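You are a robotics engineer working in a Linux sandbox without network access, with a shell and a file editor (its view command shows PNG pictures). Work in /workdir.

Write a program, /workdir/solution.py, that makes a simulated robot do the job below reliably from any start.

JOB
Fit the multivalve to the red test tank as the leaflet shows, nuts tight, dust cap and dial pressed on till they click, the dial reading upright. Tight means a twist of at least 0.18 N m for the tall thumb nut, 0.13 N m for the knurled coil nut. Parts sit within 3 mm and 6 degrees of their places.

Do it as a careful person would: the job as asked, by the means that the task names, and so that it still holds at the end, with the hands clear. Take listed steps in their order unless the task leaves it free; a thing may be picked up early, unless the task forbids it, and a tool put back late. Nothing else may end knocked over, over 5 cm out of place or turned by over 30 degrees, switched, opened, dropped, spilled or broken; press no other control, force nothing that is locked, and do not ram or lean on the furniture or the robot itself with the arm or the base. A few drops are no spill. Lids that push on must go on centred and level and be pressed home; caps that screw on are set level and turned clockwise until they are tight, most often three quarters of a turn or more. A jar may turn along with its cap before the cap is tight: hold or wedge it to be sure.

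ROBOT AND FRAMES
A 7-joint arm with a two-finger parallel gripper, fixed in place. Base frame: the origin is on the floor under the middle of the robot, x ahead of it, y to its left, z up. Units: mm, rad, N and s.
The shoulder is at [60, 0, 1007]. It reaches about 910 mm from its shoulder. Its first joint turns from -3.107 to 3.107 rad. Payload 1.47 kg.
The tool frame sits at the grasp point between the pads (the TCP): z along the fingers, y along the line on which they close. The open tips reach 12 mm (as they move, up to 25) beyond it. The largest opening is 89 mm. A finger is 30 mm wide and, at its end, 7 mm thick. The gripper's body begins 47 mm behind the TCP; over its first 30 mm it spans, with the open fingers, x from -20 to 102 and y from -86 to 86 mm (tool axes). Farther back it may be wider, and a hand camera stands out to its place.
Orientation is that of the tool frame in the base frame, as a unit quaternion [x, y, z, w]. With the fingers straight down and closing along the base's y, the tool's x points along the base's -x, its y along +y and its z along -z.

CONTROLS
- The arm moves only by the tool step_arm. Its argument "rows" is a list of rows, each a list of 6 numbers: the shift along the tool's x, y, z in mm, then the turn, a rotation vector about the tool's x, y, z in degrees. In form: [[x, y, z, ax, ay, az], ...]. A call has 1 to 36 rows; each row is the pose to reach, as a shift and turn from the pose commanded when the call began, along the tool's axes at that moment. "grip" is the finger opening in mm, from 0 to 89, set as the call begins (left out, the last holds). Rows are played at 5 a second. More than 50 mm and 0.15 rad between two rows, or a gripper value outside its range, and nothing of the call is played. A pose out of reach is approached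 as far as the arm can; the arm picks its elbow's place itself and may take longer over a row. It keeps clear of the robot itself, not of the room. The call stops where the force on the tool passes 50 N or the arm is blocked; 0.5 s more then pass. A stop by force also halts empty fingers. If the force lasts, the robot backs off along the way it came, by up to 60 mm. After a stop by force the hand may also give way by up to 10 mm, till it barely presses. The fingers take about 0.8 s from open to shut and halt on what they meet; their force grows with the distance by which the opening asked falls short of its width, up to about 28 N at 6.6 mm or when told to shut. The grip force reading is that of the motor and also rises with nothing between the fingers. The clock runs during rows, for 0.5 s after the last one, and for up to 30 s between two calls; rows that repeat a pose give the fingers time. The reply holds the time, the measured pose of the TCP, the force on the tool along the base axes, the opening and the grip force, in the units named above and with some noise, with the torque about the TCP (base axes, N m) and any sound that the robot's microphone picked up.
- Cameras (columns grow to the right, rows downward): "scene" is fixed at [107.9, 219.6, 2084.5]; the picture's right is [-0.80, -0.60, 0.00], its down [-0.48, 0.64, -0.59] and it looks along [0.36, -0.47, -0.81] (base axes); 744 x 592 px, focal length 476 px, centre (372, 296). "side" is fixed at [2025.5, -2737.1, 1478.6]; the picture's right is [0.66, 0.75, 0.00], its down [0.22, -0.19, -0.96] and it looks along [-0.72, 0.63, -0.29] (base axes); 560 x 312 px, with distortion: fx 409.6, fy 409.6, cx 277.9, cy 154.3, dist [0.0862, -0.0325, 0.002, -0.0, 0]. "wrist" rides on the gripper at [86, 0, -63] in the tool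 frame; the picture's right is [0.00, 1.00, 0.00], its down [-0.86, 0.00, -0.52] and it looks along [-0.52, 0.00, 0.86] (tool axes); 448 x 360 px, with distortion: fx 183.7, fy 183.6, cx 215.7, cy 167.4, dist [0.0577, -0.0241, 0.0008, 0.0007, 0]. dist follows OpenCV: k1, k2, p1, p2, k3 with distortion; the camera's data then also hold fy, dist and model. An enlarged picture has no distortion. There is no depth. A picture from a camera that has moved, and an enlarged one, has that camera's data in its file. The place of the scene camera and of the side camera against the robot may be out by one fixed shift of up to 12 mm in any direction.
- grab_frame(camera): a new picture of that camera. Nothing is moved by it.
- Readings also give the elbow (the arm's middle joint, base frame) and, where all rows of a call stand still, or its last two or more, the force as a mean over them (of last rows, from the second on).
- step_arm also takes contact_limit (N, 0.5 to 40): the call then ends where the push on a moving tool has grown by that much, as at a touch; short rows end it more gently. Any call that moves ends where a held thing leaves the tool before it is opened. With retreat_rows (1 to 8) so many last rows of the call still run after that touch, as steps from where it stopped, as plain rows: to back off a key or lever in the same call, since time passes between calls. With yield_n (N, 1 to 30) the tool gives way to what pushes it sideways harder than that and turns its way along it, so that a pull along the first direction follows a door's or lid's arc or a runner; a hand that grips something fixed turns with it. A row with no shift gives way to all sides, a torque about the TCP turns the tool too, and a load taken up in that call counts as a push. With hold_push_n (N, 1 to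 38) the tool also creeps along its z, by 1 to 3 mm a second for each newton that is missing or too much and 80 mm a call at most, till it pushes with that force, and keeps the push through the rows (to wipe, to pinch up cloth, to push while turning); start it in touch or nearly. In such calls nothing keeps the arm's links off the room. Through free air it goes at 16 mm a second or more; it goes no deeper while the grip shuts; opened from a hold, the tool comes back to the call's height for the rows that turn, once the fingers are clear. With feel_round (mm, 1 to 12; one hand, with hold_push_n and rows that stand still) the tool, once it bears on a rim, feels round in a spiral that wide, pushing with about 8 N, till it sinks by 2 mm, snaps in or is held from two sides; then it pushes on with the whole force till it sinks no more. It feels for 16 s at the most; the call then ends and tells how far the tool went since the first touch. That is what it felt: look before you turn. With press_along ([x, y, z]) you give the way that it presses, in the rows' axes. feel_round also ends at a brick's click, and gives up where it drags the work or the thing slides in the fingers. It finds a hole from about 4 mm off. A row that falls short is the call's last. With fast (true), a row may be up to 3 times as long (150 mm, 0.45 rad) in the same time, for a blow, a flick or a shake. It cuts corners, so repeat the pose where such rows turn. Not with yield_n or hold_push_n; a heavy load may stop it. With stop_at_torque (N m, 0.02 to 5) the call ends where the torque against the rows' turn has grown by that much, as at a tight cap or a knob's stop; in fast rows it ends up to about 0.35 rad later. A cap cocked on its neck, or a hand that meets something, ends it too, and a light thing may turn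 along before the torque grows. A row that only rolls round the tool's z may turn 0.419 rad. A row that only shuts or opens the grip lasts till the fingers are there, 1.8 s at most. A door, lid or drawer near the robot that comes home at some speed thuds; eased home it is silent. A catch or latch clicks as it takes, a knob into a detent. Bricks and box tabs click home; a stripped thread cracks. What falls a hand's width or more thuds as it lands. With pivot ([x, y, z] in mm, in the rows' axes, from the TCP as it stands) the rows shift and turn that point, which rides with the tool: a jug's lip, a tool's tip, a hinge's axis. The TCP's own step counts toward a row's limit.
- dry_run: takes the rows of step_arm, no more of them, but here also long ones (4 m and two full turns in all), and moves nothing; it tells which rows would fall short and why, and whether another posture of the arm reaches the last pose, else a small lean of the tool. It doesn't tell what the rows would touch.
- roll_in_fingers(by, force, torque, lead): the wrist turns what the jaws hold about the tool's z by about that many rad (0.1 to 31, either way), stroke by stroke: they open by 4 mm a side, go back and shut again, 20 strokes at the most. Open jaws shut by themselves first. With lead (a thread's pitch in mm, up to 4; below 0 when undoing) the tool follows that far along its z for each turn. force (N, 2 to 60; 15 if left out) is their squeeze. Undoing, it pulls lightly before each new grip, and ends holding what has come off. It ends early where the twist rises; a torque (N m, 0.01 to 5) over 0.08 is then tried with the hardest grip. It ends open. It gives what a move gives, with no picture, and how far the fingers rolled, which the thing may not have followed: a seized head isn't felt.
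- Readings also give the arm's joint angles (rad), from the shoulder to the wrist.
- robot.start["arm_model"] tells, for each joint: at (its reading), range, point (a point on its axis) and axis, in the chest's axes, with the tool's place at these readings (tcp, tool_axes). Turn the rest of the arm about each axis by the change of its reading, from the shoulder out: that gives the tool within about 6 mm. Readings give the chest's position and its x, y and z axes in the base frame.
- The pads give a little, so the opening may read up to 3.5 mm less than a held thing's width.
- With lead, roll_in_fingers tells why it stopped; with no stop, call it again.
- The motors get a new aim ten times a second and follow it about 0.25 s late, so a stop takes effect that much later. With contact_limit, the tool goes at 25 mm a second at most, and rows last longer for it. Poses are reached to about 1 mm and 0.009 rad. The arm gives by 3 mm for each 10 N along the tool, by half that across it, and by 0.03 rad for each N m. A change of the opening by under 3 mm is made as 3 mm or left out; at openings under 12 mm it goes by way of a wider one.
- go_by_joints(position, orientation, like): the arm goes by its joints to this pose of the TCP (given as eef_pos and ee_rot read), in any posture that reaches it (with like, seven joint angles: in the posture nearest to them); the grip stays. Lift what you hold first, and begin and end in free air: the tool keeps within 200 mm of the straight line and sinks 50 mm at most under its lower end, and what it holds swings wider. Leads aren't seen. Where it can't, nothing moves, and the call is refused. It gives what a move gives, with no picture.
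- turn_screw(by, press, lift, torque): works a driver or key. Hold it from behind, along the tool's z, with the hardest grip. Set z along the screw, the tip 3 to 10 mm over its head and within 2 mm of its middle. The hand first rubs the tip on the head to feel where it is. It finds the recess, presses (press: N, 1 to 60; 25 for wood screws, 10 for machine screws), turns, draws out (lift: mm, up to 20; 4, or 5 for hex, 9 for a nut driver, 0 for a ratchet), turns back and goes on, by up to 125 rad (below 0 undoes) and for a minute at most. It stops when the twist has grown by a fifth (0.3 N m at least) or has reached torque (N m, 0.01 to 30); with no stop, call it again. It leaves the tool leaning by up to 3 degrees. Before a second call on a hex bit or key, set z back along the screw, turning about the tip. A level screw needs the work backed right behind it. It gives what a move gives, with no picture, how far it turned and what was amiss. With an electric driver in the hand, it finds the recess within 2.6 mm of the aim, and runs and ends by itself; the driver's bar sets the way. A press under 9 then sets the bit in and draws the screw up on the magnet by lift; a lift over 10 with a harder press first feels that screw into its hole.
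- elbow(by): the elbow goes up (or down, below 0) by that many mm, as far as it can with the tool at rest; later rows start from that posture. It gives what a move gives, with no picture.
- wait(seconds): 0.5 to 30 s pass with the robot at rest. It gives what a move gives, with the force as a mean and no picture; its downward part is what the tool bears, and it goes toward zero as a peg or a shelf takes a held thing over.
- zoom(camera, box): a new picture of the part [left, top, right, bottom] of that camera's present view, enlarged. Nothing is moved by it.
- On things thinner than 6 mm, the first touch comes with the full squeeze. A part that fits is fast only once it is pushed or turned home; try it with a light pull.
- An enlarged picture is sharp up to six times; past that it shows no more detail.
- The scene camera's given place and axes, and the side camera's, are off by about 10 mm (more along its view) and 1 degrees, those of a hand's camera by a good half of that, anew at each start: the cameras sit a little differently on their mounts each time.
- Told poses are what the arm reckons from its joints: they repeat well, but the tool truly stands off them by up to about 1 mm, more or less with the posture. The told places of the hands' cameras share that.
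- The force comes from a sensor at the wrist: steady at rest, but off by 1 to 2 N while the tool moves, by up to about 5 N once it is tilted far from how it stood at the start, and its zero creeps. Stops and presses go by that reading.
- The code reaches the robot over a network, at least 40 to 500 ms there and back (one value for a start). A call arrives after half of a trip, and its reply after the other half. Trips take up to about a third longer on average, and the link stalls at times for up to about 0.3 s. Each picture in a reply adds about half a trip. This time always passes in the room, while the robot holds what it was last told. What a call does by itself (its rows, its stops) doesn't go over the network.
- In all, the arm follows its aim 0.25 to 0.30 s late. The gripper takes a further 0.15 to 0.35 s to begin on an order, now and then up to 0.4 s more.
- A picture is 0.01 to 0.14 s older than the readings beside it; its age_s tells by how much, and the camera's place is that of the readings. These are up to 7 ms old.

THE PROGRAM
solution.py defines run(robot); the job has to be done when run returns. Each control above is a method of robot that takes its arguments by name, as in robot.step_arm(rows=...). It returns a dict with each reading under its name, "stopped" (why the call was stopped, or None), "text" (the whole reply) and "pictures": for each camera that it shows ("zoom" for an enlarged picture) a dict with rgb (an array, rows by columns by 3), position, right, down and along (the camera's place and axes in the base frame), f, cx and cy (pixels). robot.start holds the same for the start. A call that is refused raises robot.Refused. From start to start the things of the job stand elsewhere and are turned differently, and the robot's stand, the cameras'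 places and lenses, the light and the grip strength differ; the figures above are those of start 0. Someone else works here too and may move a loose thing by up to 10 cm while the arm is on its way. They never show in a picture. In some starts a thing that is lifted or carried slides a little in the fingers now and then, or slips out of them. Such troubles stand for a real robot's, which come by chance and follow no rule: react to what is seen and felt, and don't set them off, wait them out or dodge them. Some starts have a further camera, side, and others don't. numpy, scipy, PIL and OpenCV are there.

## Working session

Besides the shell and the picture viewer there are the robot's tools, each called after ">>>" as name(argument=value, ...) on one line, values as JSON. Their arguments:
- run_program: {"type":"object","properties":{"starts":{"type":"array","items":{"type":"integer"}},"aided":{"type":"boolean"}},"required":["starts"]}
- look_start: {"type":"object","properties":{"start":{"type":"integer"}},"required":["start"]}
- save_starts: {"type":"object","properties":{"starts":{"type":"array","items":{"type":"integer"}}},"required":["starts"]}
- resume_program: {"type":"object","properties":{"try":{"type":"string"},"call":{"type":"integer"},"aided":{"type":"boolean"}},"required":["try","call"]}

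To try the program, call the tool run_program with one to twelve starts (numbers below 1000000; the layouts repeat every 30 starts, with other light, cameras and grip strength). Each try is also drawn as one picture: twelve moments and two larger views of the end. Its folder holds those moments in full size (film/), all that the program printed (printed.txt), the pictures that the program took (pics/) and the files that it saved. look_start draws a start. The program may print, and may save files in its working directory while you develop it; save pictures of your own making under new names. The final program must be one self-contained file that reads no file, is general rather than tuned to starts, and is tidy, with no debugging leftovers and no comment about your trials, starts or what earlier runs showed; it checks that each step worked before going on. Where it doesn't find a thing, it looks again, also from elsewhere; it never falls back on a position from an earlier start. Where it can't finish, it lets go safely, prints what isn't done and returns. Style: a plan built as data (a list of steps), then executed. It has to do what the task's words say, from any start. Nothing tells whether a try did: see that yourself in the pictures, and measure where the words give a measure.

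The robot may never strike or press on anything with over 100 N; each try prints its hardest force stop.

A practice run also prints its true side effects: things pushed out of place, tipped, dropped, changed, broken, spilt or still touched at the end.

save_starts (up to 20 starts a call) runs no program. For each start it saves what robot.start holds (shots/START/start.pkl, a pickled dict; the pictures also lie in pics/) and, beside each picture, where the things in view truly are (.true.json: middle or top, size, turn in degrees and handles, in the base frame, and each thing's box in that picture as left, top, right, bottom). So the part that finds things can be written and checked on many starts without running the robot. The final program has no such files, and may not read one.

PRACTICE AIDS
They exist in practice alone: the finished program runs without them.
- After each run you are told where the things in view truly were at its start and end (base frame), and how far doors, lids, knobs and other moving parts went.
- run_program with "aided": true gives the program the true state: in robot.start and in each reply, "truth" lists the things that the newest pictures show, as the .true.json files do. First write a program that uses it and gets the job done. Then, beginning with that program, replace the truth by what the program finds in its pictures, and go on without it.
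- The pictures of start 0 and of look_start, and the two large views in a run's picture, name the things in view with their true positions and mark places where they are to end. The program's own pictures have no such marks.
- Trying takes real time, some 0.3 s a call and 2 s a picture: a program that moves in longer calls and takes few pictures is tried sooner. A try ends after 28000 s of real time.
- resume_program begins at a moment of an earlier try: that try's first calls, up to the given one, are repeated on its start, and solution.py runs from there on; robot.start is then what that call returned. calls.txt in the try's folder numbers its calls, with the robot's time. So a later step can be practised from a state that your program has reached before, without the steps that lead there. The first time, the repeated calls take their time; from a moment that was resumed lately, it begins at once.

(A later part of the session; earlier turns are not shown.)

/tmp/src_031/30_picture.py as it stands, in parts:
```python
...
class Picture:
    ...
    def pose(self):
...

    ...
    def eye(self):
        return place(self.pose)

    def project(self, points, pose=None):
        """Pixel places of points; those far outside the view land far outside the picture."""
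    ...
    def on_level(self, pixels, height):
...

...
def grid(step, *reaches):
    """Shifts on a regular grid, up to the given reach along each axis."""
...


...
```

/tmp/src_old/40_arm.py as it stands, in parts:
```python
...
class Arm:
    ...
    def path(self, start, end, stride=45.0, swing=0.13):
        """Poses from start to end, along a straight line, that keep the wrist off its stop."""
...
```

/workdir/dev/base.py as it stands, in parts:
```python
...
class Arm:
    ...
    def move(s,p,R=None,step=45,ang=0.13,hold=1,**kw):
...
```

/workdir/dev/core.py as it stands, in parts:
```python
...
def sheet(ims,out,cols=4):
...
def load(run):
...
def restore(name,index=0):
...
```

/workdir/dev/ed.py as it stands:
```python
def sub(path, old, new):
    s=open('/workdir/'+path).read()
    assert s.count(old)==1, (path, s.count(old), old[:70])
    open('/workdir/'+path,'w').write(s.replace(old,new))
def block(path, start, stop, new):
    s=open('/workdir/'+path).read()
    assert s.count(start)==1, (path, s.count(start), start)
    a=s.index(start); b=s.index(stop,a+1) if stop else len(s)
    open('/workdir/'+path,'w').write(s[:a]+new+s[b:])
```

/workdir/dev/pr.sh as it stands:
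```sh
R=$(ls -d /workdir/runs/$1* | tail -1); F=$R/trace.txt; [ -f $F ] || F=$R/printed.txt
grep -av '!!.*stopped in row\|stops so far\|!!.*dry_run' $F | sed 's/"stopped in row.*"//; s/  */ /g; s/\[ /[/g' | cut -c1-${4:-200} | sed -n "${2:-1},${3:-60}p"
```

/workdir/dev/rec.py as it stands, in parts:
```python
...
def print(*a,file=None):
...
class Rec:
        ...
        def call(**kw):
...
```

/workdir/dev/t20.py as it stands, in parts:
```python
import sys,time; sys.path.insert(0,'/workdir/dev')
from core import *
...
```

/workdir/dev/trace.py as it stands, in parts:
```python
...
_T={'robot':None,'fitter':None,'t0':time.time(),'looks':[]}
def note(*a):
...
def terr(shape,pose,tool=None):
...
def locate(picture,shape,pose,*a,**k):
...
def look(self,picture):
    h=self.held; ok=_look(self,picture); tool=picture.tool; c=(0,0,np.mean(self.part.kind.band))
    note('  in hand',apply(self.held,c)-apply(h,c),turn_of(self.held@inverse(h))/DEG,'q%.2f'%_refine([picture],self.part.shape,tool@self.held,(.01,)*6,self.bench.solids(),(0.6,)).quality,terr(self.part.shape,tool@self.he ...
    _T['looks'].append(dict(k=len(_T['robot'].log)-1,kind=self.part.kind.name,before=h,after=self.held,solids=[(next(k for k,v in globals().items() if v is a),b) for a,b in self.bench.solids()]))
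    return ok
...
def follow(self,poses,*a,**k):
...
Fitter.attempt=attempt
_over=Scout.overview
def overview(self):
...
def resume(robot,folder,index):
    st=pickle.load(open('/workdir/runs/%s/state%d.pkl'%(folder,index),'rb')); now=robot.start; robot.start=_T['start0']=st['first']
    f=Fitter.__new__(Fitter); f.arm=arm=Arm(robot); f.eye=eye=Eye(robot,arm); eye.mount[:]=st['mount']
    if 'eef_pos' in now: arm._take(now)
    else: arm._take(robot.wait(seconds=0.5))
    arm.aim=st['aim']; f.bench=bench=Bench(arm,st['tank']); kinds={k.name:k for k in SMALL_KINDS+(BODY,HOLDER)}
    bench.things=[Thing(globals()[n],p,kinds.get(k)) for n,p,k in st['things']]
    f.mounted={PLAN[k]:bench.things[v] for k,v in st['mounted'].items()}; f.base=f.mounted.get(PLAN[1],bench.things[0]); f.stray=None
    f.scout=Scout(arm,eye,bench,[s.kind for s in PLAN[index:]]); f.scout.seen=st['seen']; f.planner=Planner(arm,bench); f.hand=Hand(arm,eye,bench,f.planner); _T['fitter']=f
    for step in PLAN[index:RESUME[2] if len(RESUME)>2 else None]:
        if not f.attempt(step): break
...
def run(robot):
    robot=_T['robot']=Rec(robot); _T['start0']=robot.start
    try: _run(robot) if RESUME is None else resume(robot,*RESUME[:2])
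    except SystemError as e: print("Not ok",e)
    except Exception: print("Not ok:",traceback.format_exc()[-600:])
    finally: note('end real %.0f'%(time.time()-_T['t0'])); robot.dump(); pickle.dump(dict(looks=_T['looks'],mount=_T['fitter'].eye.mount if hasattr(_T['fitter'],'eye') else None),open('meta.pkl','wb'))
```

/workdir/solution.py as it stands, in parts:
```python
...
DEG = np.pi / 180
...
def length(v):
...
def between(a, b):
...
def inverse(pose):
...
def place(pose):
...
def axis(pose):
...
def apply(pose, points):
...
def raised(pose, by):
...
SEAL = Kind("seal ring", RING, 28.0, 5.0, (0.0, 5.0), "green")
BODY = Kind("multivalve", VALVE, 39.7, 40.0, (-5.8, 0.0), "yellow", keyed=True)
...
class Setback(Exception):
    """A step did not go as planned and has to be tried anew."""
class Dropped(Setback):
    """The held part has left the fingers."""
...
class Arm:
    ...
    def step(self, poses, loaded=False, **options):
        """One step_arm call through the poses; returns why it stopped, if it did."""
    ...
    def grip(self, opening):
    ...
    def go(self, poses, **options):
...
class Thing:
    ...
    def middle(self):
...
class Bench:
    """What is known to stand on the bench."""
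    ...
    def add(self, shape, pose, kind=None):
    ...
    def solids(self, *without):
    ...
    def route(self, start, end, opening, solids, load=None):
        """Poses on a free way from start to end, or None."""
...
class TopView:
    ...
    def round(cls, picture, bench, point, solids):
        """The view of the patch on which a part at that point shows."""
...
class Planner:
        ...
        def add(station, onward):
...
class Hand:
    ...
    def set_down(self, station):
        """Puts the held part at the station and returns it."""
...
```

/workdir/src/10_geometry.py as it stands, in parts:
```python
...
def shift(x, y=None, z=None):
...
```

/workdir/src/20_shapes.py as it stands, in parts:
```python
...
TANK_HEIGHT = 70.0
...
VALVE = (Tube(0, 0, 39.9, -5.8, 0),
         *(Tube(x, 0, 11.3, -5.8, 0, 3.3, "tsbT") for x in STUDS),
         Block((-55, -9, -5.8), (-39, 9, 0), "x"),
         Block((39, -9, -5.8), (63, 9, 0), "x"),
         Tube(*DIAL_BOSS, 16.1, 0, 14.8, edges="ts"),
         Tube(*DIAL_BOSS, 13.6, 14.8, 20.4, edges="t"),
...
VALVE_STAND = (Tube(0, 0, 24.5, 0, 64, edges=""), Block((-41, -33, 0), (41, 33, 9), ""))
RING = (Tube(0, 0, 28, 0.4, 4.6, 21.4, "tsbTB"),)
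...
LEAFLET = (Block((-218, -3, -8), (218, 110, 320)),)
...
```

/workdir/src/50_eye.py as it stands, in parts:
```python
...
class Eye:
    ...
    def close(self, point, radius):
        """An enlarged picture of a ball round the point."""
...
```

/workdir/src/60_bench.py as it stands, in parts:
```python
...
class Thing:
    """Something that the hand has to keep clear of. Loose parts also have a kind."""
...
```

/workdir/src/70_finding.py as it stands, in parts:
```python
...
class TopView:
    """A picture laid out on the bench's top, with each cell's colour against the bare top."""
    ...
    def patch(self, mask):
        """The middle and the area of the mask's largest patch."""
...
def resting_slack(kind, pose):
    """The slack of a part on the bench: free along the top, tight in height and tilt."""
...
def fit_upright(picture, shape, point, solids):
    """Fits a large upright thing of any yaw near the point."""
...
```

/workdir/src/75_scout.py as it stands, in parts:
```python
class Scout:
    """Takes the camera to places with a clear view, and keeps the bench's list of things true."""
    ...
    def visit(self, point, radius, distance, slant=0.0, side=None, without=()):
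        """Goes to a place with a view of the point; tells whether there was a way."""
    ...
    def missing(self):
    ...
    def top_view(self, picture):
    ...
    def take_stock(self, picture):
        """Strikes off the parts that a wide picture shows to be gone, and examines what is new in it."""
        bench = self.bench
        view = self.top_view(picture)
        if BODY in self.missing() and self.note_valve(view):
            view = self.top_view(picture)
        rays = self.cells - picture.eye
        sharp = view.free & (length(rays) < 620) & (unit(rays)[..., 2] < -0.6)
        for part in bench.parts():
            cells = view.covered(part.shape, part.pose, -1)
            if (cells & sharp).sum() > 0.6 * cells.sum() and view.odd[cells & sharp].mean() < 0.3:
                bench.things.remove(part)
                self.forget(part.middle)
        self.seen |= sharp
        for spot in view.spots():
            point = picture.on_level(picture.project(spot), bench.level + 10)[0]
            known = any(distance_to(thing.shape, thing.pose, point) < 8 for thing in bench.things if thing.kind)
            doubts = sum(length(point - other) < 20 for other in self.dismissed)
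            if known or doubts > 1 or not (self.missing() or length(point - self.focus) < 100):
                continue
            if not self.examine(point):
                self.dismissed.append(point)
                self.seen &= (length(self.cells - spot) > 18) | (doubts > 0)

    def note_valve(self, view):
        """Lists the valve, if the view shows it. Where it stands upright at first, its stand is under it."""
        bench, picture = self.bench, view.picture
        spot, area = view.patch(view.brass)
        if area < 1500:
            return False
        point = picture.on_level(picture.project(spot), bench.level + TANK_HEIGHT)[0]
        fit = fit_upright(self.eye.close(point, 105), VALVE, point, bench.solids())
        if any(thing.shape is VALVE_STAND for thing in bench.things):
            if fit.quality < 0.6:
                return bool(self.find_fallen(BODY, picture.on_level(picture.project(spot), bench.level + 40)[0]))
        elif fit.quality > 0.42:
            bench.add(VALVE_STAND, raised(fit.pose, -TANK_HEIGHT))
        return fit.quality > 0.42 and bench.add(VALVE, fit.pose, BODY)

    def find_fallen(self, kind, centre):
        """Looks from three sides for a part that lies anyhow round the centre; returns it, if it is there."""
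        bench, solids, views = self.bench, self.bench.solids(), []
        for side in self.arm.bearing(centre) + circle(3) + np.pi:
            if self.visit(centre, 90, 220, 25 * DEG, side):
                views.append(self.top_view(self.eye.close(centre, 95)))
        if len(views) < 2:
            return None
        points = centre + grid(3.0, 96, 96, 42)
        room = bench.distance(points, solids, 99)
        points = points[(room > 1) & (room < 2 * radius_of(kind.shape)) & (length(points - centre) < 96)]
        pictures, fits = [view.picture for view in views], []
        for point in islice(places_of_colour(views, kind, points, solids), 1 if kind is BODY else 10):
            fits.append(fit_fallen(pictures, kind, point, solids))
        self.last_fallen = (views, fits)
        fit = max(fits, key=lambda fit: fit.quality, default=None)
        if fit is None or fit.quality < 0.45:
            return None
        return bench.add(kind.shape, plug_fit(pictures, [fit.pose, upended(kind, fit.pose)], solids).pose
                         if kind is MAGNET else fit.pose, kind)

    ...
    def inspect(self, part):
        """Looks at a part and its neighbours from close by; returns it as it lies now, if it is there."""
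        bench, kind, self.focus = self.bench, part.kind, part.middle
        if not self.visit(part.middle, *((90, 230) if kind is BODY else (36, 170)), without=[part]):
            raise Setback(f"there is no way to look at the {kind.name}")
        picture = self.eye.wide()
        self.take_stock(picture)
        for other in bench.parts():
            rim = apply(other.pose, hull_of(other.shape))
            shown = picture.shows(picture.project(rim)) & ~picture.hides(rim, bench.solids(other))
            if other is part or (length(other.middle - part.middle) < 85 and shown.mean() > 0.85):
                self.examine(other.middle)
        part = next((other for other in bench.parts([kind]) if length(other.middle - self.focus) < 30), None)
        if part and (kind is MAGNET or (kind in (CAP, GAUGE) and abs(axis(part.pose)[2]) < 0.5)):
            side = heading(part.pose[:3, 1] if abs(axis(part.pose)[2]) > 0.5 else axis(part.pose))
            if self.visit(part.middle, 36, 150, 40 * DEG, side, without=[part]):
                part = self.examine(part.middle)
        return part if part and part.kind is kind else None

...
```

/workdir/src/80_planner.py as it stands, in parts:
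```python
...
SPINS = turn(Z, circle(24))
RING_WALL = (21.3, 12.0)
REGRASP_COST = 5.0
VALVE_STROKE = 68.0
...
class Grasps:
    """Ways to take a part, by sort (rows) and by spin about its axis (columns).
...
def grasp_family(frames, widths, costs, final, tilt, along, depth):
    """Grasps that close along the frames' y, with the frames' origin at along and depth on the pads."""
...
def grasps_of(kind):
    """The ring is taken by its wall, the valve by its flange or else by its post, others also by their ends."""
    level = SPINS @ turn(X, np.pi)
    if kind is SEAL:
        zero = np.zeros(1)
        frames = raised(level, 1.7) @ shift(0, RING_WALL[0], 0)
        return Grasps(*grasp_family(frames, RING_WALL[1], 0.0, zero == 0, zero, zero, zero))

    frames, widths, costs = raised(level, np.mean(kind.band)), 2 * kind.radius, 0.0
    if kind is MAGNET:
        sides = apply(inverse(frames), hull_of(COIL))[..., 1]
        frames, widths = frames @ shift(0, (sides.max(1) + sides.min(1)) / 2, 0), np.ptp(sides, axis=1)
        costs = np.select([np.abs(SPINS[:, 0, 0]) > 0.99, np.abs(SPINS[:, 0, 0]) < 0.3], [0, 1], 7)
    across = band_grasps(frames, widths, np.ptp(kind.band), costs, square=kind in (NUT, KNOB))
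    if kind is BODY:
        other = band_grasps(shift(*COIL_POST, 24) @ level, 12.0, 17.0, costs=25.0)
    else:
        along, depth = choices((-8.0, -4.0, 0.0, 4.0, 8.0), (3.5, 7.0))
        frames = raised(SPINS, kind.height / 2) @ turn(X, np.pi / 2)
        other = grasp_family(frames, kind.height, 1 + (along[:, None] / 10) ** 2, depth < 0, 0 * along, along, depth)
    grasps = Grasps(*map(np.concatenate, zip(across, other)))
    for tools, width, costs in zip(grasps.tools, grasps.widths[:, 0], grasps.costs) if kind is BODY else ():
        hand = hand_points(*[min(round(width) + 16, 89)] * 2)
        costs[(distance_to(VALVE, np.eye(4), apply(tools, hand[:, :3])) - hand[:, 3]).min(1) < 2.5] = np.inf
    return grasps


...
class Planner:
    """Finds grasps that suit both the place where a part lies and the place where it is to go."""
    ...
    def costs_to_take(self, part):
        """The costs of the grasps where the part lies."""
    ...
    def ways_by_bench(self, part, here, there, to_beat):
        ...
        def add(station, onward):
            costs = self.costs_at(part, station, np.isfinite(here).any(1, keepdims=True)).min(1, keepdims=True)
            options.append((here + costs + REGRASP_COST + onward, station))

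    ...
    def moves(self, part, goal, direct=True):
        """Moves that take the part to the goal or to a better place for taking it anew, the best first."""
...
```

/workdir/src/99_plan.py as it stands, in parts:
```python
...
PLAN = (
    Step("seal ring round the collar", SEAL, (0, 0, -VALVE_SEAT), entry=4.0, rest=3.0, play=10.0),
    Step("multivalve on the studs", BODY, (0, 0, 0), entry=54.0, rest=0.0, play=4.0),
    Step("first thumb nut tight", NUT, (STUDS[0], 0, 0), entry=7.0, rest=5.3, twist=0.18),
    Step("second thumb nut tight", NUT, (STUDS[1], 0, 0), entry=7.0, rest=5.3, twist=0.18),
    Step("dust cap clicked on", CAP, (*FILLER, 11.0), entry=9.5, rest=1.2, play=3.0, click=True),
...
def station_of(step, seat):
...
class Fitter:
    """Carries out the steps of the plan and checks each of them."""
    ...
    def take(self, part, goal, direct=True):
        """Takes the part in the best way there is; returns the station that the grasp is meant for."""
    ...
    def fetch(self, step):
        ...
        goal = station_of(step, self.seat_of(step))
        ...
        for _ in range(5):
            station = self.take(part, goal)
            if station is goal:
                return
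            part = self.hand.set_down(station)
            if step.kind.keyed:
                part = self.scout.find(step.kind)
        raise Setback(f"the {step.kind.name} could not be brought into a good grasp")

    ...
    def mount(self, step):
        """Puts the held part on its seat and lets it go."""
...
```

```bash
cd /workdir && cat > dev/drop.py <<'E'
# dev only: lets parts fall part of the way through their first carry to the seat
_travel2=Bench.travel
_D={'done':set()}
DROPS=('seal ring','multivalve'); END=2
def travel(self,end,load=None):
    f=_T['fitter']; kind=f.hand.part.kind if load is not None else None
    if kind and kind.name in DROPS and kind not in _D['done'] and f.hand.move.station.final:
        arm=self.arm; way=self.route(arm.aim,end,arm.opening,self.solids(),load)
        if way:
            _D['done'].add(kind)
            pts=np.array([place(p@f.hand.held) for p in way]); s=np.r_[0,np.cumsum(length(np.diff(pts,axis=0)))]
            rng=np.random.default_rng(int(abs(_T['start0']['eef_pos'][0]*10+_T['start0']['eef_pos'][1]*1000))+SALT*(kind is not BODY)*len(_D['done']))
            over=np.flatnonzero((length((pts-place(self.tank))[:,:2])<75)&(length((pts-pts[-1])[:,:2])>8))
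            k=int(np.searchsorted(s,rng.uniform(0.05,0.95)*s[-1])) if kind is BODY else int(rng.choice(over)) if len(over) else len(way)-1
            arm.follow(way[:k+1])
            with suppress(Dropped): arm.grip(89 if kind is BODY else arm.opening+10)
            arm.call('wait',seconds=2.0)
            _T['robot'].grab_frame(camera='wrist'); tr=_T['robot'].log[-1][2].get('truth') or []
            t=[(apply(inverse(self.tank),np.array(o['centre'])).round().tolist(),o['tilt']) for o in tr if o['name'].endswith(kind.name)]
            note('DROP',kind.name,apply(inverse(self.tank),pts[k]).round(),'->',t)
            arm.go([raised(arm.aim,30)])
            raise Dropped('induced')
    return _travel2(self,end,load)
Bench.travel=travel
SALT=1
_attempt2=Fitter.attempt
def attempt(self,step):
    if PLAN.index(step)>=END: raise SystemError('end')
    return _attempt2(self,step)
Fitter.attempt=attempt
E
cat > /tmp/e.py <<'E'
import sys; sys.path.insert(0,'/workdir/dev')
from ed import *
sub('dev/trace.py',"c=(0,0,np.mean(self.part.kind.band))","c=self.move.pivot")
sub('dev/trace.py',"_over=Scout.overview",'''_ff=Scout.find_fallen
def find_fallen(self,kind,centre):
    t=time.time(); k0=len(_T['robot'].log); solids=[(next(k for k,v in globals().items() if v is a),b) for a,b in self.bench.solids()]
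    _T['fits']=[]; o=_ff(self,kind,centre)
    _T.setdefault('fallen',[]).append(dict(kind=kind.name,centre=centre,calls=[k for k in range(k0,len(_T['robot'].log)) if _T['robot'].log[k][0]=='zoom'],solids=solids))
    note('  fallen',kind.name,['%.2f/%d'%(f.quality,f.count) for f in _T['fits']],o and (apply(inverse(self.bench.tank),o.middle).round(),round(between(axis(o.pose),Z)/DEG),terr(o.shape,o.pose)),'%.0f s'%(time.time()-t)); return o
Scout.find_fallen=find_fallen
_fitf=fit_fallen
def fit_fallen(*a):
    f=_fitf(*a); _T['fits'].append(f); return f
_over=Scout.overview''')
sub('dev/trace.py',"dict(looks=_T['looks'],","dict(looks=_T['looks'],fallen=_T.get('fallen',[]),")
sub('dev/trace.py',"f.stray=None","f.stray=None; f.run_down=set()")
sub('src/75_scout.py',"        self.last_fallen = (views, fits)\n","")
sub('src/75_scout.py','''        if not self.visit(part.middle, *((90, 230) if kind is BODY else (36, 170)), without=[part]):
            raise Setback(f"there is no way to look at the {kind.name}")
''','''        if not self.visit(part.middle, *((90, 230) if kind is BODY else (36, 170)), without=[part]):
            raise Setback(f"there is no way to look at the {kind.name}")
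        if kind is BODY:
            bench.things.remove(part)
''')
sub('src/99_plan.py','''            station = self.take(part, goal)
            if station is goal:
                return
            part = self.hand.set_down(station)
            if step.kind.keyed:
''','''            # Which way up a small part lies on the tank is not sure, so it is first put on the bench.
            sure = step.kind in (SEAL, BODY) or part.middle[2] < self.bench.level + 40
            station = self.take(part, goal, direct=sure)
            if station is goal:
                return
            part = self.hand.set_down(station)
            if step.kind.keyed or not sure:
''')
E
python3 /tmp/e.py && python3 dev/build.py dev/rec.py dev/trace.py dev/drop.py && python3 -c "import ast;ast.parse(open('solution.py').read())" && cat dev/sum.sh
```

```text
for R in /workdir/runs/$1*; do F=$R/trace.txt; [ -f $F ] || F=$R/printed.txt
echo "$(basename $R): $(grep -a 'Setback\|^Not\|^Done' $F | sed 's/Setback: the //; s/Setback: //; s/^Done.*/+/; s/part slipped out of the fingers/SLIP/; s/\.$//' | uniq -c | sed 's/^ *1 //; s/^ *//' | tr '\n' '|' | cut -c1-400) $(tail -1 $F | cut -c1-30)"; done
```

>>> run_program(starts=[0,1,3,4,5,12,14,15], aided=true)

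```text
start 0: the program ran to its end; ended at 444 s after 296 calls; force stops 0; side effects: none; picture: runs/037_start0/film.png
truly, at the start (base frame, mm): seal ring middle [746.0, -152.0, 753.0], turned -45.0 degrees; multivalve middle [908.0, -88.0, 799.0], turned -45.0 degrees; valve coil middle [575.0, 217.0, 754.0], turned 79.0 degrees; tall thumb nut middle [773.0, -60.0, 753.0], turned 175.0 degrees; tall thumb nut middle [595.0, 118.0, 753.0], turned -162.0 degrees; dust cap middle [450.0, 61.0, 748.0], turned -84.0 degrees; level dial middle [644.0, 150.0, 748.0], turned 41.0 degrees; knurled coil nut middle [576.0, 6.0, 747.0], turned -159.0 degrees
truly, at the end (base frame, mm): seal ring middle [728.0, 35.0, 812.0], turned 32.0 degrees; multivalve middle [908.0, -88.0, 799.0], turned -45.0 degrees; valve coil middle [575.0, 217.0, 754.0], turned 79.0 degrees; tall thumb nut middle [648.0, -89.0, 752.0], turned 21.0 degrees; tall thumb nut middle [595.0, 118.0, 753.0], turned -162.0 degrees; dust cap middle [450.0, 61.0, 748.0], turned -84.0 degrees; level dial middle [644.0, 150.0, 748.0], turned 41.0 degrees; knurled coil nut middle [576.0, 6.0, 747.0], turned -159.0 degrees; multivalve leaflet middle [964.0, 112.0, 873.0], turned -38.0 degrees
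Not done: multivalve on the studs, first thumb nut tight, second thumb nut tight, dust cap clicked on, dial clicked on upright, coil on its post, coil nut tight

start 1: the program ran to its end; ended at 455 s after 282 calls; force stops 0; side effects: none; picture: runs/037_start1/film.png
truly, at the start (base frame, mm): seal ring middle [677.0, -79.0, 753.0], turned -36.0 degrees; multivalve middle [837.0, -17.0, 799.0], turned -45.0 degrees; valve coil middle [570.0, 202.0, 754.0], turned -118.0 degrees; tall thumb nut middle [603.0, 264.0, 753.0], turned -180.0 degrees; tall thumb nut middle [571.0, -66.0, 753.0], turned 98.0 degrees; dust cap middle [785.0, -73.0, 748.0], turned 60.0 degrees; level dial middle [513.0, 48.0, 748.0], turned 108.0 degrees; knurled coil nut middle [760.0, -173.0, 747.0], turned 81.0 degrees
truly, at the end (base frame, mm): seal ring middle [658.0, 106.0, 812.0], turned -43.0 degrees; multivalve middle [837.0, -17.0, 799.0], turned -45.0 degrees; valve coil middle [570.0, 202.0, 754.0], turned -118.0 degrees; tall thumb nut middle [603.0, 264.0, 753.0], turned -180.0 degrees; tall thumb nut middle [571.0, -66.0, 753.0], turned 98.0 degrees; dust cap middle [785.0, -73.0, 748.0], turned 60.0 degrees; level dial middle [513.0, 48.0, 748.0], turned 108.0 degrees; knurled coil nut middle [760.0, -173.0, 747.0], turned 81.0 degrees; multivalve leaflet middle [898.0, 255.0, 873.0], turned -41.0 degrees
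Not done: multivalve on the studs, first thumb nut tight, second thumb nut tight, dust cap clicked on, dial clicked on upright, coil on its post, coil nut tight

start 3: the program ran to its end; ended at 508 s after 290 calls; force stops 0; side effects: none; picture: runs/037_start3/film.png
truly, at the start (base frame, mm): seal ring middle [675.0, -152.0, 753.0], turned -45.0 degrees; multivalve middle [837.0, -88.0, 799.0], turned -45.0 degrees; valve coil middle [670.0, 249.0, 754.0], turned 45.0 degrees; tall thumb nut middle [443.0, 142.0, 753.0], turned 20.0 degrees; tall thumb nut middle [452.0, 53.0, 753.0], turned -34.0 degrees; dust cap middle [605.0, 153.0, 748.0], turned 131.0 degrees; level dial middle [779.0, -173.0, 748.0], turned -137.0 degrees; knurled coil nut middle [516.0, 89.0, 747.0], turned 22.0 degrees
truly, at the end (base frame, mm): seal ring middle [658.0, 35.0, 812.0], turned -50.0 degrees; multivalve middle [837.0, -88.0, 799.0], turned -45.0 degrees; valve coil middle [670.0, 249.0, 754.0], turned 45.0 degrees; tall thumb nut middle [443.0, 142.0, 753.0], turned 20.0 degrees; tall thumb nut middle [452.0, 53.0, 753.0], turned -34.0 degrees; dust cap middle [605.0, 153.0, 748.0], turned 131.0 degrees; level dial middle [779.0, -173.0, 748.0], turned -137.0 degrees; knurled coil nut middle [516.0, 89.0, 747.0], turned 22.0 degrees; multivalve leaflet middle [937.0, 162.0, 873.0], turned -39.0 degrees
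Not done: multivalve on the studs, first thumb nut tight, second thumb nut tight, dust cap clicked on, dial clicked on upright, coil on its post, coil nut tight

start 4: the program ran to its end; ended at 395 s after 253 calls; force stops 0; side effects: none; picture: runs/037_start4/film.png
truly, at the start (base frame, mm): seal ring middle [635.0, -46.0, 753.0], turned -46.0 degrees; multivalve middle [802.0, 19.0, 799.0], turned -45.0 degrees; valve coil middle [458.0, 159.0, 754.0], turned 13.0 degrees; tall thumb nut middle [527.0, 277.0, 753.0], turned 89.0 degrees; tall thumb nut middle [621.0, 342.0, 753.0], turned -141.0 degrees; dust cap middle [586.0, 308.0, 748.0], turned -178.0 degrees; level dial middle [707.0, 231.0, 748.0], turned -45.0 degrees; knurled coil nut middle [494.0, 227.0, 747.0], turned 142.0 degrees
truly, at the end (base frame, mm): seal ring middle [622.0, 140.0, 812.0], turned 16.0 degrees; multivalve middle [802.0, 19.0, 799.0], turned -45.0 degrees; valve coil middle [458.0, 159.0, 754.0], turned 13.0 degrees; tall thumb nut middle [527.0, 277.0, 753.0], turned 89.0 degrees; tall thumb nut middle [621.0, 342.0, 753.0], turned -141.0 degrees; dust cap middle [586.0, 308.0, 748.0], turned -178.0 degrees; level dial middle [707.0, 231.0, 748.0], turned -45.0 degrees; knurled coil nut middle [494.0, 227.0, 747.0], turned 142.0 degrees; multivalve leaflet middle [869.0, 324.0, 873.0], turned -51.0 degrees
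Not done: multivalve on the studs, first thumb nut tight, second thumb nut tight, dust cap clicked on, dial clicked on upright, coil on its post, coil nut tight

start 5: the program ran to its end; ended at 302 s after 194 calls; force stops 0; side effects: none; picture: runs/037_start5/film.png
truly, at the start (base frame, mm): seal ring middle [677.0, 23.0, 753.0], turned -4.0 degrees; multivalve middle [754.0, 180.0, 799.0], turned 0.0 degrees; valve coil middle [574.0, 287.0, 754.0], turned -11.0 degrees; tall thumb nut middle [389.0, 243.0, 753.0], turned -124.0 degrees; tall thumb nut middle [600.0, -27.0, 753.0], turned -109.0 degrees; dust cap middle [764.0, -3.0, 748.0], turned -132.0 degrees; level dial middle [462.0, 9.0, 748.0], turned 16.0 degrees; knurled coil nut middle [410.0, 76.0, 747.0], turned 1.0 degrees; multivalve leaflet middle [550.0, 448.0, 873.0], turned -2.0 degrees
truly, at the end (base frame, mm): seal ring middle [540.0, 140.0, 812.0], turned -10.0 degrees; multivalve middle [754.0, 180.0, 799.0], turned 0.0 degrees; valve coil middle [574.0, 287.0, 754.0], turned -11.0 degrees; tall thumb nut middle [389.0, 243.0, 753.0], turned -124.0 degrees; tall thumb nut middle [600.0, -27.0, 753.0], turned -109.0 degrees; dust cap middle [764.0, -3.0, 748.0], turned -132.0 degrees; level dial middle [462.0, 9.0, 748.0], turned 16.0 degrees; knurled coil nut middle [410.0, 76.0, 747.0], turned 1.0 degrees; multivalve leaflet middle [550.0, 448.0, 873.0], turned -2.0 degrees
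Not done: multivalve on the studs, first thumb nut tight, second thumb nut tight, dust cap clicked on, dial clicked on upright, coil on its post, coil nut tight

start 12: the program ran to its end; ended at 669 s after 399 calls; force stops 0; side effects: none; picture: runs/037_start12/film.png
truly, at the start (base frame, mm): seal ring middle [605.0, -81.0, 753.0], turned -45.0 degrees; multivalve middle [767.0, -17.0, 799.0], turned -45.0 degrees; valve coil middle [389.0, 86.0, 754.0], turned -93.0 degrees; tall thumb nut middle [433.0, 37.0, 753.0], turned 177.0 degrees; tall thumb nut middle [369.0, 247.0, 753.0], turned -162.0 degrees; dust cap middle [512.0, 203.0, 748.0], turned -15.0 degrees; level dial middle [391.0, 177.0, 748.0], turned -161.0 degrees; knurled coil nut middle [479.0, 7.0, 747.0], turned -60.0 degrees; multivalve leaflet middle [777.0, 283.0, 873.0], turned -59.0 degrees
truly, at the end (base frame, mm): seal ring middle [587.0, 106.0, 812.0], turned 47.0 degrees; multivalve middle [767.0, -17.0, 799.0], turned -45.0 degrees; valve coil middle [389.0, 86.0, 754.0], turned -93.0 degrees; tall thumb nut middle [433.0, 37.0, 753.0], turned 177.0 degrees; tall thumb nut middle [369.0, 247.0, 753.0], turned -162.0 degrees; dust cap middle [512.0, 203.0, 748.0], turned -15.0 degrees; level dial middle [391.0, 177.0, 748.0], turned -161.0 degrees; knurled coil nut middle [479.0, 7.0, 747.0], turned -60.0 degrees; multivalve leaflet middle [777.0, 283.0, 873.0], turned -59.0 degrees
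Not done: multivalve on the studs, first thumb nut tight, second thumb nut tight, dust cap clicked on, dial clicked on upright, coil on its post, coil nut tight

start 14: the program ran to its end; ended at 1022 s after 508 calls; force stops 0; side effects: none; picture: runs/037_start14/film.png
truly, at the start (base frame, mm): seal ring middle [370.0, 265.0, 753.0], turned -90.0 degrees; multivalve middle [530.0, 196.0, 799.0], turned -90.0 degrees; valve coil middle [444.0, 546.0, 754.0], turned -167.0 degrees; tall thumb nut middle [538.0, 549.0, 753.0], turned 148.0 degrees; tall thumb nut middle [361.0, 404.0, 753.0], turned -97.0 degrees; dust cap middle [541.0, 298.0, 748.0], turned 85.0 degrees; level dial middle [632.0, 360.0, 748.0], turned -173.0 degrees; knurled coil nut middle [402.0, 643.0, 747.0], turned -4.0 degrees; multivalve leaflet middle [788.0, 393.0, 873.0], turned -89.0 degrees
truly, at the end (base frame, mm): seal ring middle [488.0, 328.0, 801.0], turned -95.0 degrees; multivalve middle [530.0, 196.0, 799.0], turned -90.0 degrees; valve coil middle [444.0, 546.0, 754.0], turned -167.0 degrees; tall thumb nut middle [370.0, 495.0, 752.0], turned 20.0 degrees; tall thumb nut middle [361.0, 404.0, 753.0], turned -97.0 degrees; dust cap middle [541.0, 298.0, 748.0], turned 85.0 degrees; level dial middle [632.0, 360.0, 748.0], turned -173.0 degrees; knurled coil nut middle [402.0, 643.0, 747.0], turned -4.0 degrees; multivalve leaflet middle [788.0, 393.0, 873.0], turned -89.0 degrees
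Not done: seal ring round the collar, multivalve on the studs, first thumb nut tight, second thumb nut tight, dust cap clicked on, dial clicked on upright, coil on its post, coil nut tight

start 15: the program ran to its end; ended at 432 s after 281 calls; force stops 0; side effects: none; picture: runs/037_start15/film.png
truly, at the start (base frame, mm): seal ring middle [713.0, -193.0, 753.0], turned -48.0 degrees; multivalve middle [873.0, -123.0, 799.0], turned -45.0 degrees; valve coil middle [611.0, 155.0, 754.0], turned -82.0 degrees; tall thumb nut middle [468.0, -12.0, 753.0], turned 169.0 degrees; tall thumb nut middle [542.0, -46.0, 753.0], turned 91.0 degrees; dust cap middle [520.0, 162.0, 748.0], turned -29.0 degrees; level dial middle [529.0, 70.0, 748.0], turned -63.0 degrees; knurled coil nut middle [434.0, 39.0, 747.0], turned -144.0 degrees
truly, at the end (base frame, mm): seal ring middle [693.0, 0.0, 812.0], turned -44.0 degrees; multivalve middle [873.0, -123.0, 799.0], turned -45.0 degrees; valve coil middle [611.0, 155.0, 754.0], turned -82.0 degrees; tall thumb nut middle [468.0, -12.0, 753.0], turned 169.0 degrees; tall thumb nut middle [542.0, -46.0, 753.0], turned 91.0 degrees; dust cap middle [520.0, 162.0, 748.0], turned -29.0 degrees; level dial middle [529.0, 70.0, 748.0], turned -63.0 degrees; knurled coil nut middle [434.0, 39.0, 747.0], turned -144.0 degrees; multivalve leaflet middle [852.0, 192.0, 873.0], turned -60.0 degrees
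Not done: multivalve on the studs, first thumb nut tight, second thumb nut tight, dust cap clicked on, dial clicked on upright, coil on its post, coil nut tight
```

```bash
cd /workdir && sh dev/sum.sh 037 | cut -c1-260; grep -ah "DROP\|fallen" runs/037_*/trace.txt | grep -av "fallen multivalve" | cut -c1-230; sh dev/pr.sh 037_start5 1 600 150 | sed -n '/===== multi/,$p' | head -14; sed -n '/def inspect/,/def find/p' src/75_scout.py
```

```text
037_start0: induced|+|multivalve was not found|Not done: multivalve on the studs, first thumb nut tight, second thumb nut tight, dust cap clicked on, dial clicked on upright, coil on its post, coil nut tight| [296 t444] end real 728
037_start1: induced|+|multivalve was not found|Not done: multivalve on the studs, first thumb nut tight, second thumb nut tight, dust cap clicked on, dial clicked on upright, coil on its post, coil nut tight| [282 t455] end real 778
037_start12: induced|seal ring did not come between the fingers|+|multivalve was not found|Not done: multivalve on the studs, first thumb nut tight, second thumb nut tight, dust cap clicked on, dial clicked on upright, coil on its post, coil nut tight| [399 t6
037_start14: induced|11 there is no way to take the seal ring|Not done: seal ring round the collar, multivalve on the studs, first thumb nut tight, second thumb nut tight, dust cap clicked on, dial clicked on upright, coil on its post, coil nut tight| [508 t10
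037_start15: induced|+|multivalve was not found|Not done: multivalve on the studs, first thumb nut tight, second thumb nut tight, dust cap clicked on, dial clicked on upright, coil on its post, coil nut tight| [281 t432] end real 762
037_start3: induced|+|multivalve was not found|Not done: multivalve on the studs, first thumb nut tight, second thumb nut tight, dust cap clicked on, dial clicked on upright, coil on its post, coil nut tight| [290 t508] end real 1001
037_start4: induced|+|multivalve was not found|Not done: multivalve on the studs, first thumb nut tight, second thumb nut tight, dust cap clicked on, dial clicked on upright, coil on its post, coil nut tight| [253 t395] end real 758
037_start5: induced|+|multivalve was not found|Not done: multivalve on the studs, first thumb nut tight, second thumb nut tight, dust cap clicked on, dial clicked on upright, coil on its post, coil nut tight| [194 t302] end real 545
[73 t127] DROP seal ring [ 24. -20.  14.] -> [([23.0, -21.0, 1.0], 13)]
[225 t350]   fallen seal ring ['0.68/975', '0.35/221'] (array([ 24., -19.,   4.]), 13, 'TRUE-EST [-1.9 -1.5 -2.2] tilt 13/13') 18 s
[49 t102] DROP seal ring [17. -2. 32.] -> [([25.0, -1.0, 4.0], 10)]
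[205 t337]   fallen seal ring ['0.64/966', '0.27/966'] (array([25., -2.,  5.]), 9, 'TRUE-EST [ 0.3  0.8 -0.5] tilt 10/9') 28 s
[50 t108] DROP seal ring [ 27. -20.  14.] -> [([30.0, -19.0, 1.0], 16)]
[234 t393]   fallen seal ring ['0.59/976', '0.30/637'] (array([ 31., -20.,   2.]), 14, 'TRUE-EST [-0.6  1.  -1.2] tilt 16/14') 34 s
[294 t500]   fallen seal ring ['0.64/974', '0.26/525'] (array([ 27., -17.,   3.]), 16, 'TRUE-EST [-0.7  0.6 -0.8] tilt 16/16') 19 s
[72 t162] DROP seal ring [ 68. -12.  32.] -> [([82.0, -3.0, -9.0], 47)]
[131 t272]   fallen seal ring ['0.64/892', '0.54/894'] (array([81., -1., -8.]), 47, 'TRUE-EST [-2.  -0.5 -1.1] tilt 47/47') 30 s
[176 t358]   fallen seal ring ['0.53/869', '0.60/886'] (array([81., -2., -8.]), 46, 'TRUE-EST [-1.7 -0.7 -1.1] tilt 47/46') 26 s
[213 t435]   fallen seal ring ['0.62/892', '0.62/892'] (array([81., -1., -8.]), 47, 'TRUE-EST [-1.9 -0.8 -1.4] tilt 47/47') 25 s
[254 t510]   fallen seal ring ['0.53/893', '0.47/911'] (array([81., -1., -7.]), 47, 'TRUE-EST [-1.8 -0.9 -2. ] tilt 47/47') 18 s
[290 t585]   fallen seal ring ['0.57/890', '0.58/894', '0.27/742'] (array([81., -1., -8.]), 46, 'TRUE-EST [-1.8 -0.6 -1.1] tilt 47/46') 19 s
[327 t656]   fallen seal ring ['0.60/855', '0.58/862', '0.29/756'] (array([82., -1., -7.]), 46, 'TRUE-EST [-1.8 -0.4 -2.3] tilt 47/46') 16 s
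[367 t735]   fallen seal ring ['0.58/892', '0.46/910'] (array([81., -1., -8.]), 47, 'TRUE-EST [-1.8 -0.6 -1.4] tilt 47/47') 14 s
[400 t798]   fallen seal ring ['0.66/862', '0.66/864'] (array([81., -1., -8.]), 46, 'TRUE-EST [-1.8 -0.5 -1.5] tilt 47/46') 15 s
[437 t871]   fallen seal ring ['0.57/890', '0.57/895'] (array([82., -1., -8.]), 46, 'TRUE-EST [-1.8 -0.3 -1. ] tilt 47/46') 16 s
[470 t937]   fallen seal ring ['0.58/892', '0.59/894'] (array([81., -1., -8.]), 47, 'TRUE-EST [-1.7 -0.7 -1.2] tilt 47/47') 17 s
[505 t1011]   fallen seal ring ['0.65/886', '0.65/886'] (array([81., -1., -8.]), 47, 'TRUE-EST [-1.9 -0.7 -1.3] tilt 47/47') 18 s
[49 t92] DROP seal ring [ 52. -40.  17.] -> [([57.0, -52.0, -7.0], 0)]
[211 t330]   fallen seal ring ['0.54/942', '0.25/924'] (array([ 57., -51.,  -6.]), 2, 'TRUE-EST [-0.8 -0.2 -1.4] tilt 0/2') 25 s
[49 t88] DROP seal ring [ 12. -10.  14.] -> [([15.0, -12.0, 5.0], 7)]
[127 t185]   fallen seal ring ['0.69/977', '0.27/920'] (array([ 16., -10.,   6.]), 7, 'TRUE-EST [-2.5 -0.4 -0.9] tilt 7/7') 20 s
[44 t92] DROP seal ring [16. -3. 32.] -> [([32.0, -10.0, 2.0], 18)]
[147 t238]   fallen seal ring ['0.54/968', '0.32/798'] (array([ 33., -10.,   2.]), 16, 'TRUE-EST [-0.7  0.5 -0.3] tilt 18/16') 34 s
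[50 t90] DROP seal ring [ 48. -38.  17.] -> [([55.0, -47.0, -7.0], 0)]
[115 t199]   fallen seal ring ['0.53/856', '0.21/896'] (array([ 56., -48.,  -6.]), 0, 'TRUE-EST [-0.5  0.7 -1.1] tilt 0/0') 26 s
[136 t230] ===== multivalve on the studs real 374
[139 t236] visit [216, 40] 230 True
[141 t236] see [147, 40] [('thumb nut', 1, 1.36), ('coil nut', 0, 0.63)]
[142 t236] see [278, 41] [('dust cap', 0, 1.42), ('dust cap', 1, 0.13)]
[146 t248] visit [220, 96] 250 True
[151 t252] visit [214, 40] 230 True
[153 t252] see [278, 40] [('dust cap', 0, 1.39), ('dust cap', 1, 0.11)]
[157 t261] visit [216, 96] 250 True
[162 t265] visit [214, 40] 230 True
[164 t265] see [278, 40] [('dust cap', 0, 1.38), ('dust cap', 1, 0.13)]
[166 t270] visit [216, 96] 250 True
[171 t274] visit [214, 40] 230 True
[173 t274] see [278, 40] [('dust cap', 0, 1.41), ('dust cap', 1, 0.26)]
[175 t279] visit [216, 96] 250 True
    def inspect(self, part):
        """Looks at a part and its neighbours from close by; returns it as it lies now, if it is there."""
        bench, kind, self.focus = self.bench, part.kind, part.middle
        if not self.visit(part.middle, *((90, 230) if kind is BODY else (36, 170)), without=[part]):
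            raise Setback(f"there is no way to look at the {kind.name}")
        if kind is BODY:
            bench.things.remove(part)
        picture = self.eye.wide()
        self.take_stock(picture)
        for other in bench.parts():
            rim = apply(other.pose, hull_of(other.shape))
            shown = picture.shows(picture.project(rim)) & ~picture.hides(rim, bench.solids(other))
            if other is part or (length(other.middle - part.middle) < 85 and shown.mean() > 0.85):
                self.examine(other.middle)
        part = next((other for other in bench.parts([kind]) if length(other.middle - self.focus) < 30), None)
        if part and (kind is MAGNET or (kind in (CAP, GAUGE) and abs(axis(part.pose)[2]) < 0.5)):
            side = heading(part.pose[:3, 1] if abs(axis(part.pose)[2]) > 0.5 else axis(part.pose))
            if self.visit(part.middle, 36, 150, 40 * DEG, side, without=[part]):
                part = self.examine(part.middle)
        return part if part and part.kind is kind else None

    def find(self, kind):
```

```bash
cd /workdir && cat > /tmp/e.py <<'E'
import sys; sys.path.insert(0,'/workdir/dev')
from ed import *
S='src/75_scout.py'
sub(S,'''        if kind is BODY:
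            bench.things.remove(part)
        picture''','''        if kind is BODY:
            fit = locate(self.eye.close(part.middle, 95), VALVE, part.pose, grid(1.5, 4.5, 4.5, 0),
                         resting_slack(BODY, part.pose), bench.solids(part))
            part.pose = fit.pose
            if fit.quality < 0.42:
                bench.things.remove(part)
                return None
        picture''')
sub(S,'''        view = self.top_view(picture)
        if BODY in self.missing() and self.note_valve(view):
            view = self.top_view(picture)
''','''        if BODY in self.missing():
            self.note_valve(picture)
        view = self.top_view(picture)
''')
block(S,"    def note_valve","    def find_fallen",'''    def note_valve(self, picture):
        """Lists the valve, if a wide picture shows it. Where it is first seen, its stand is under it."""
        bench = self.bench
        view = TopView(picture, bench, self.cells, [solid for solid in bench.solids() if solid[0] is LEAFLET])
        spot, area = view.patch(view.brass)
        if area < 2000:
            return
        high, low = (picture.on_level(picture.project(spot), bench.level + height)[0] for height in (TANK_HEIGHT, 45))
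        fit = fit_upright(self.eye.close(high, 105), VALVE, high, bench.solids())
        first = all(thing.shape is not VALVE_STAND for thing in bench.things)
        if fit.quality > (0.42 if first else 0.6):
            bench.add(VALVE, fit.pose, BODY)
            if first:
                bench.add(VALVE_STAND, raised(fit.pose, -TANK_HEIGHT))
        elif not first:
            self.find_fallen(BODY, low)

''')
E
python3 /tmp/e.py; cat > /tmp/q.py <<'E'
import sys; sys.path.insert(0,'/workdir/dev')
from core import *
run='/workdir/runs/037_start14'; m=pickle.load(open(run+'/meta.pkl','rb')); log,arm,eye,pics=load(run); eye.mount[:]=m['mount']; P={p.k:p for p in pics}
f=m['fallen'][0]; st=pickle.load(open(run+'/state0.pkl','rb'))
ims=[P[k].rgb for k in f['calls']]
run='/workdir/runs/037_start12'; m=pickle.load(open(run+'/meta.pkl','rb')); log,arm,eye,pics=load(run); P={p.k:p for p in pics}
ims+=[P[k].rgb for k in m['fallen'][0]['calls']]
sheet(ims,'/tmp/a.png',3)
E
python3 /tmp/q.py; sh dev/pr.sh 037_start12 1 600 150 | grep -a -A6 "fallen seal" | head -24
```

```text
[234 t393] fallen seal ring ['0.59/976', '0.30/637'] (array([31., -20., 2.]), 14, 'TRUE-EST [-0.6 1. -1.2] tilt 16/14') 34 s
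[234 t393] take seal ring [31, -20] lean 14 w12 -> goal
[239 t404] reach_round q0.62 n283 [-0.4 -1.5 -0.1 -1. 0.4 -0. ] TRUE-EST [0.6 -0.1 -1.4] tilt 16/15
[241 t409] lower True left [0.05 -0.32 2.8 ] dF [0.4 -0.1 0.3]
Setback: the seal ring did not come between the fingers.
[248 t428] visit [29, -20] 170 True
[252 t432] visit [106, -26] 250 True
--
[294 t500] fallen seal ring ['0.64/974', '0.26/525'] (array([27., -17., 3.]), 16, 'TRUE-EST [-0.7 0.6 -0.8] tilt 16/16') 19 s
[294 t500] take seal ring [27, -17] lean 16 w12 -> goal
[300 t516] reach_round q0.67 n275 [-0.6 0.2 0.2 0.3 -0.3 0. ] TRUE-EST [-0.1 0.5 -1. ] tilt 16/16
[302 t521] lower True left [0.19 0.4 1.26] dF [0.2 0.2 0.5]
[304 t524] took 10.4
[307 t529] in hand [-0.21 -0.53 -0.2 ] [-0.06 0.14 0.01] q0.66 TRUE-EST [-0. -0. 1.2] tilt 0/0
[307 t529] base q0.87 n96 [-0.13 -0.04 0.17 0.02 -0.03 0.04]
```

View /tmp/a.png

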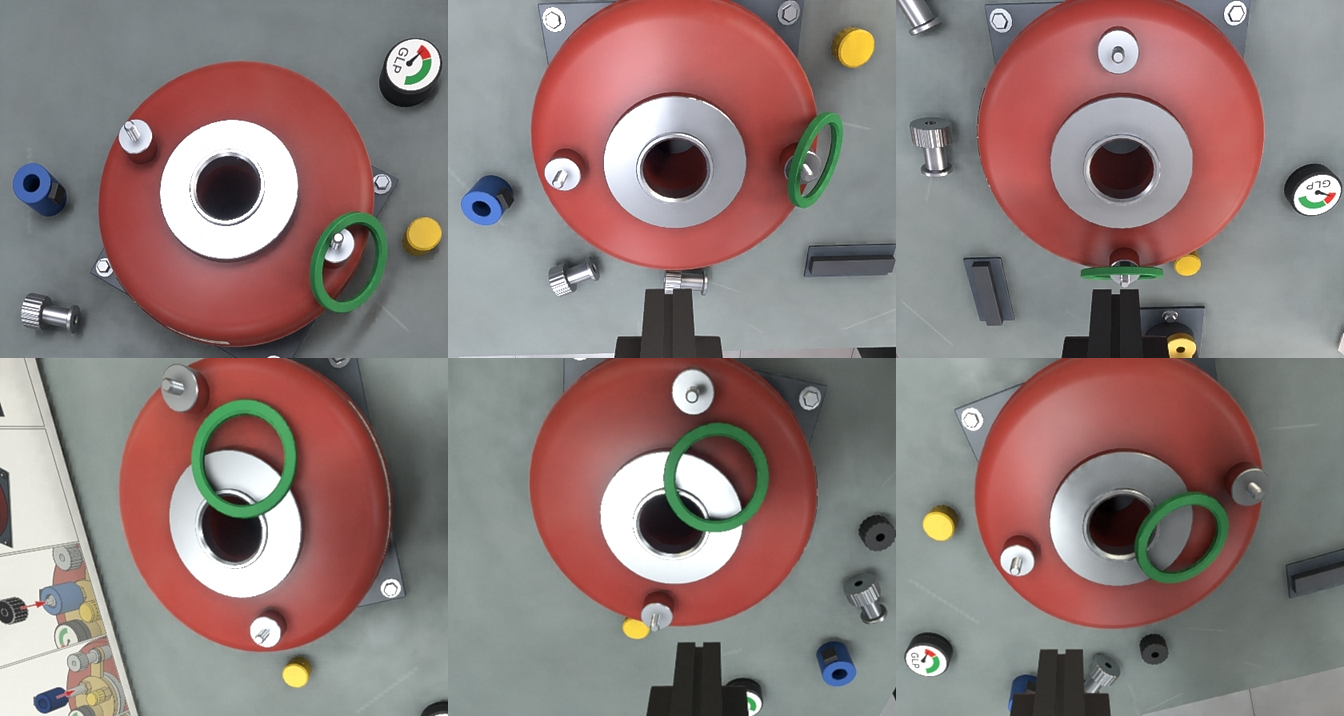

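```bash
cd /workdir && cat > /tmp/e.py <<'E'
import sys; sys.path.insert(0,'/workdir/dev')
from ed import *
P='src/80_planner.py'
sub(P,'''        zero = np.zeros(1)
        frames = raised(level, 1.7) @ shift(0, RING_WALL[0], 0)
        return Grasps(*grasp_family(frames, RING_WALL[1], 0.0, zero == 0, zero, zero, zero))
''','''        tilt, along, depth, width = np.transpose(RING_GRASPS)
        frames = raised(level, 1.7) @ shift(0, 21.3, 0)
        return Grasps(*grasp_family(frames, width[:, None], 2 * depth[:, None], tilt == 0, tilt * DEG, along, depth))
''')
sub(P,"RING_WALL = (21.3, 12.0)\n","""# Tilt, place along the pads, depth on them and width: squarely, or with the fingers' corners.
RING_GRASPS = ((0, 0, 0, 12), (25, -6, 4, 10), (-25, 6, 4, 10), (45, -10, 6, 9), (-45, 10, 6, 9))
""")
sub(P,"            options.append((here + costs + REGRASP_COST + onward, station))","""            # A part that cannot be set down squarely can still be laid aside.
            options.append((here + np.minimum(costs, 100) + REGRASP_COST + onward, station))""")
E
python3 /tmp/e.py; cat > /tmp/q.py <<'E'
import sys; sys.path.insert(0,'/workdir/dev')
from core import *
run='/workdir/runs/037_start14'; m=pickle.load(open(run+'/meta.pkl','rb')); log,arm,eye,P,bench=restore('037_start14',0)
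f=m['fallen'][0]; bench.things=[Thing(globals()[n],p) for n,p in f['solids']]; solids=bench.solids()
sc=Scout(arm,eye,bench,[SEAL]); pics=[P[k] for k in f['calls']]
fit=fit_fallen(pics,SEAL,apply(bench.tank,(81,-1,-8)),solids); part=bench.add(RING,fit.pose,SEAL)
pl=Planner(arm,bench); print(pl.costs_to_take(part).min(1))
for mv in islice(pl.moves(part,station_of(PLAN[0],bench.tank)),3): print(mv.width,between(axis(part.pose@mv.grasp),-Z)/DEG,place(mv.station.pose))
E
python3 /tmp/q.py; sed -i "s/^DROPS=.*/DROPS=('multivalve',); END=2/" dev/drop.py; python3 dev/build.py dev/rec.py dev/trace.py dev/drop.py
```

```text
[ inf  inf  inf 29.7  inf]
9 3.851972618899072 [442.58 256.75 740.  ]
9 3.851972618899072 [430.97 184.69 740.  ]
9 3.851972618899072 [610.45 281.65 740.  ]
```

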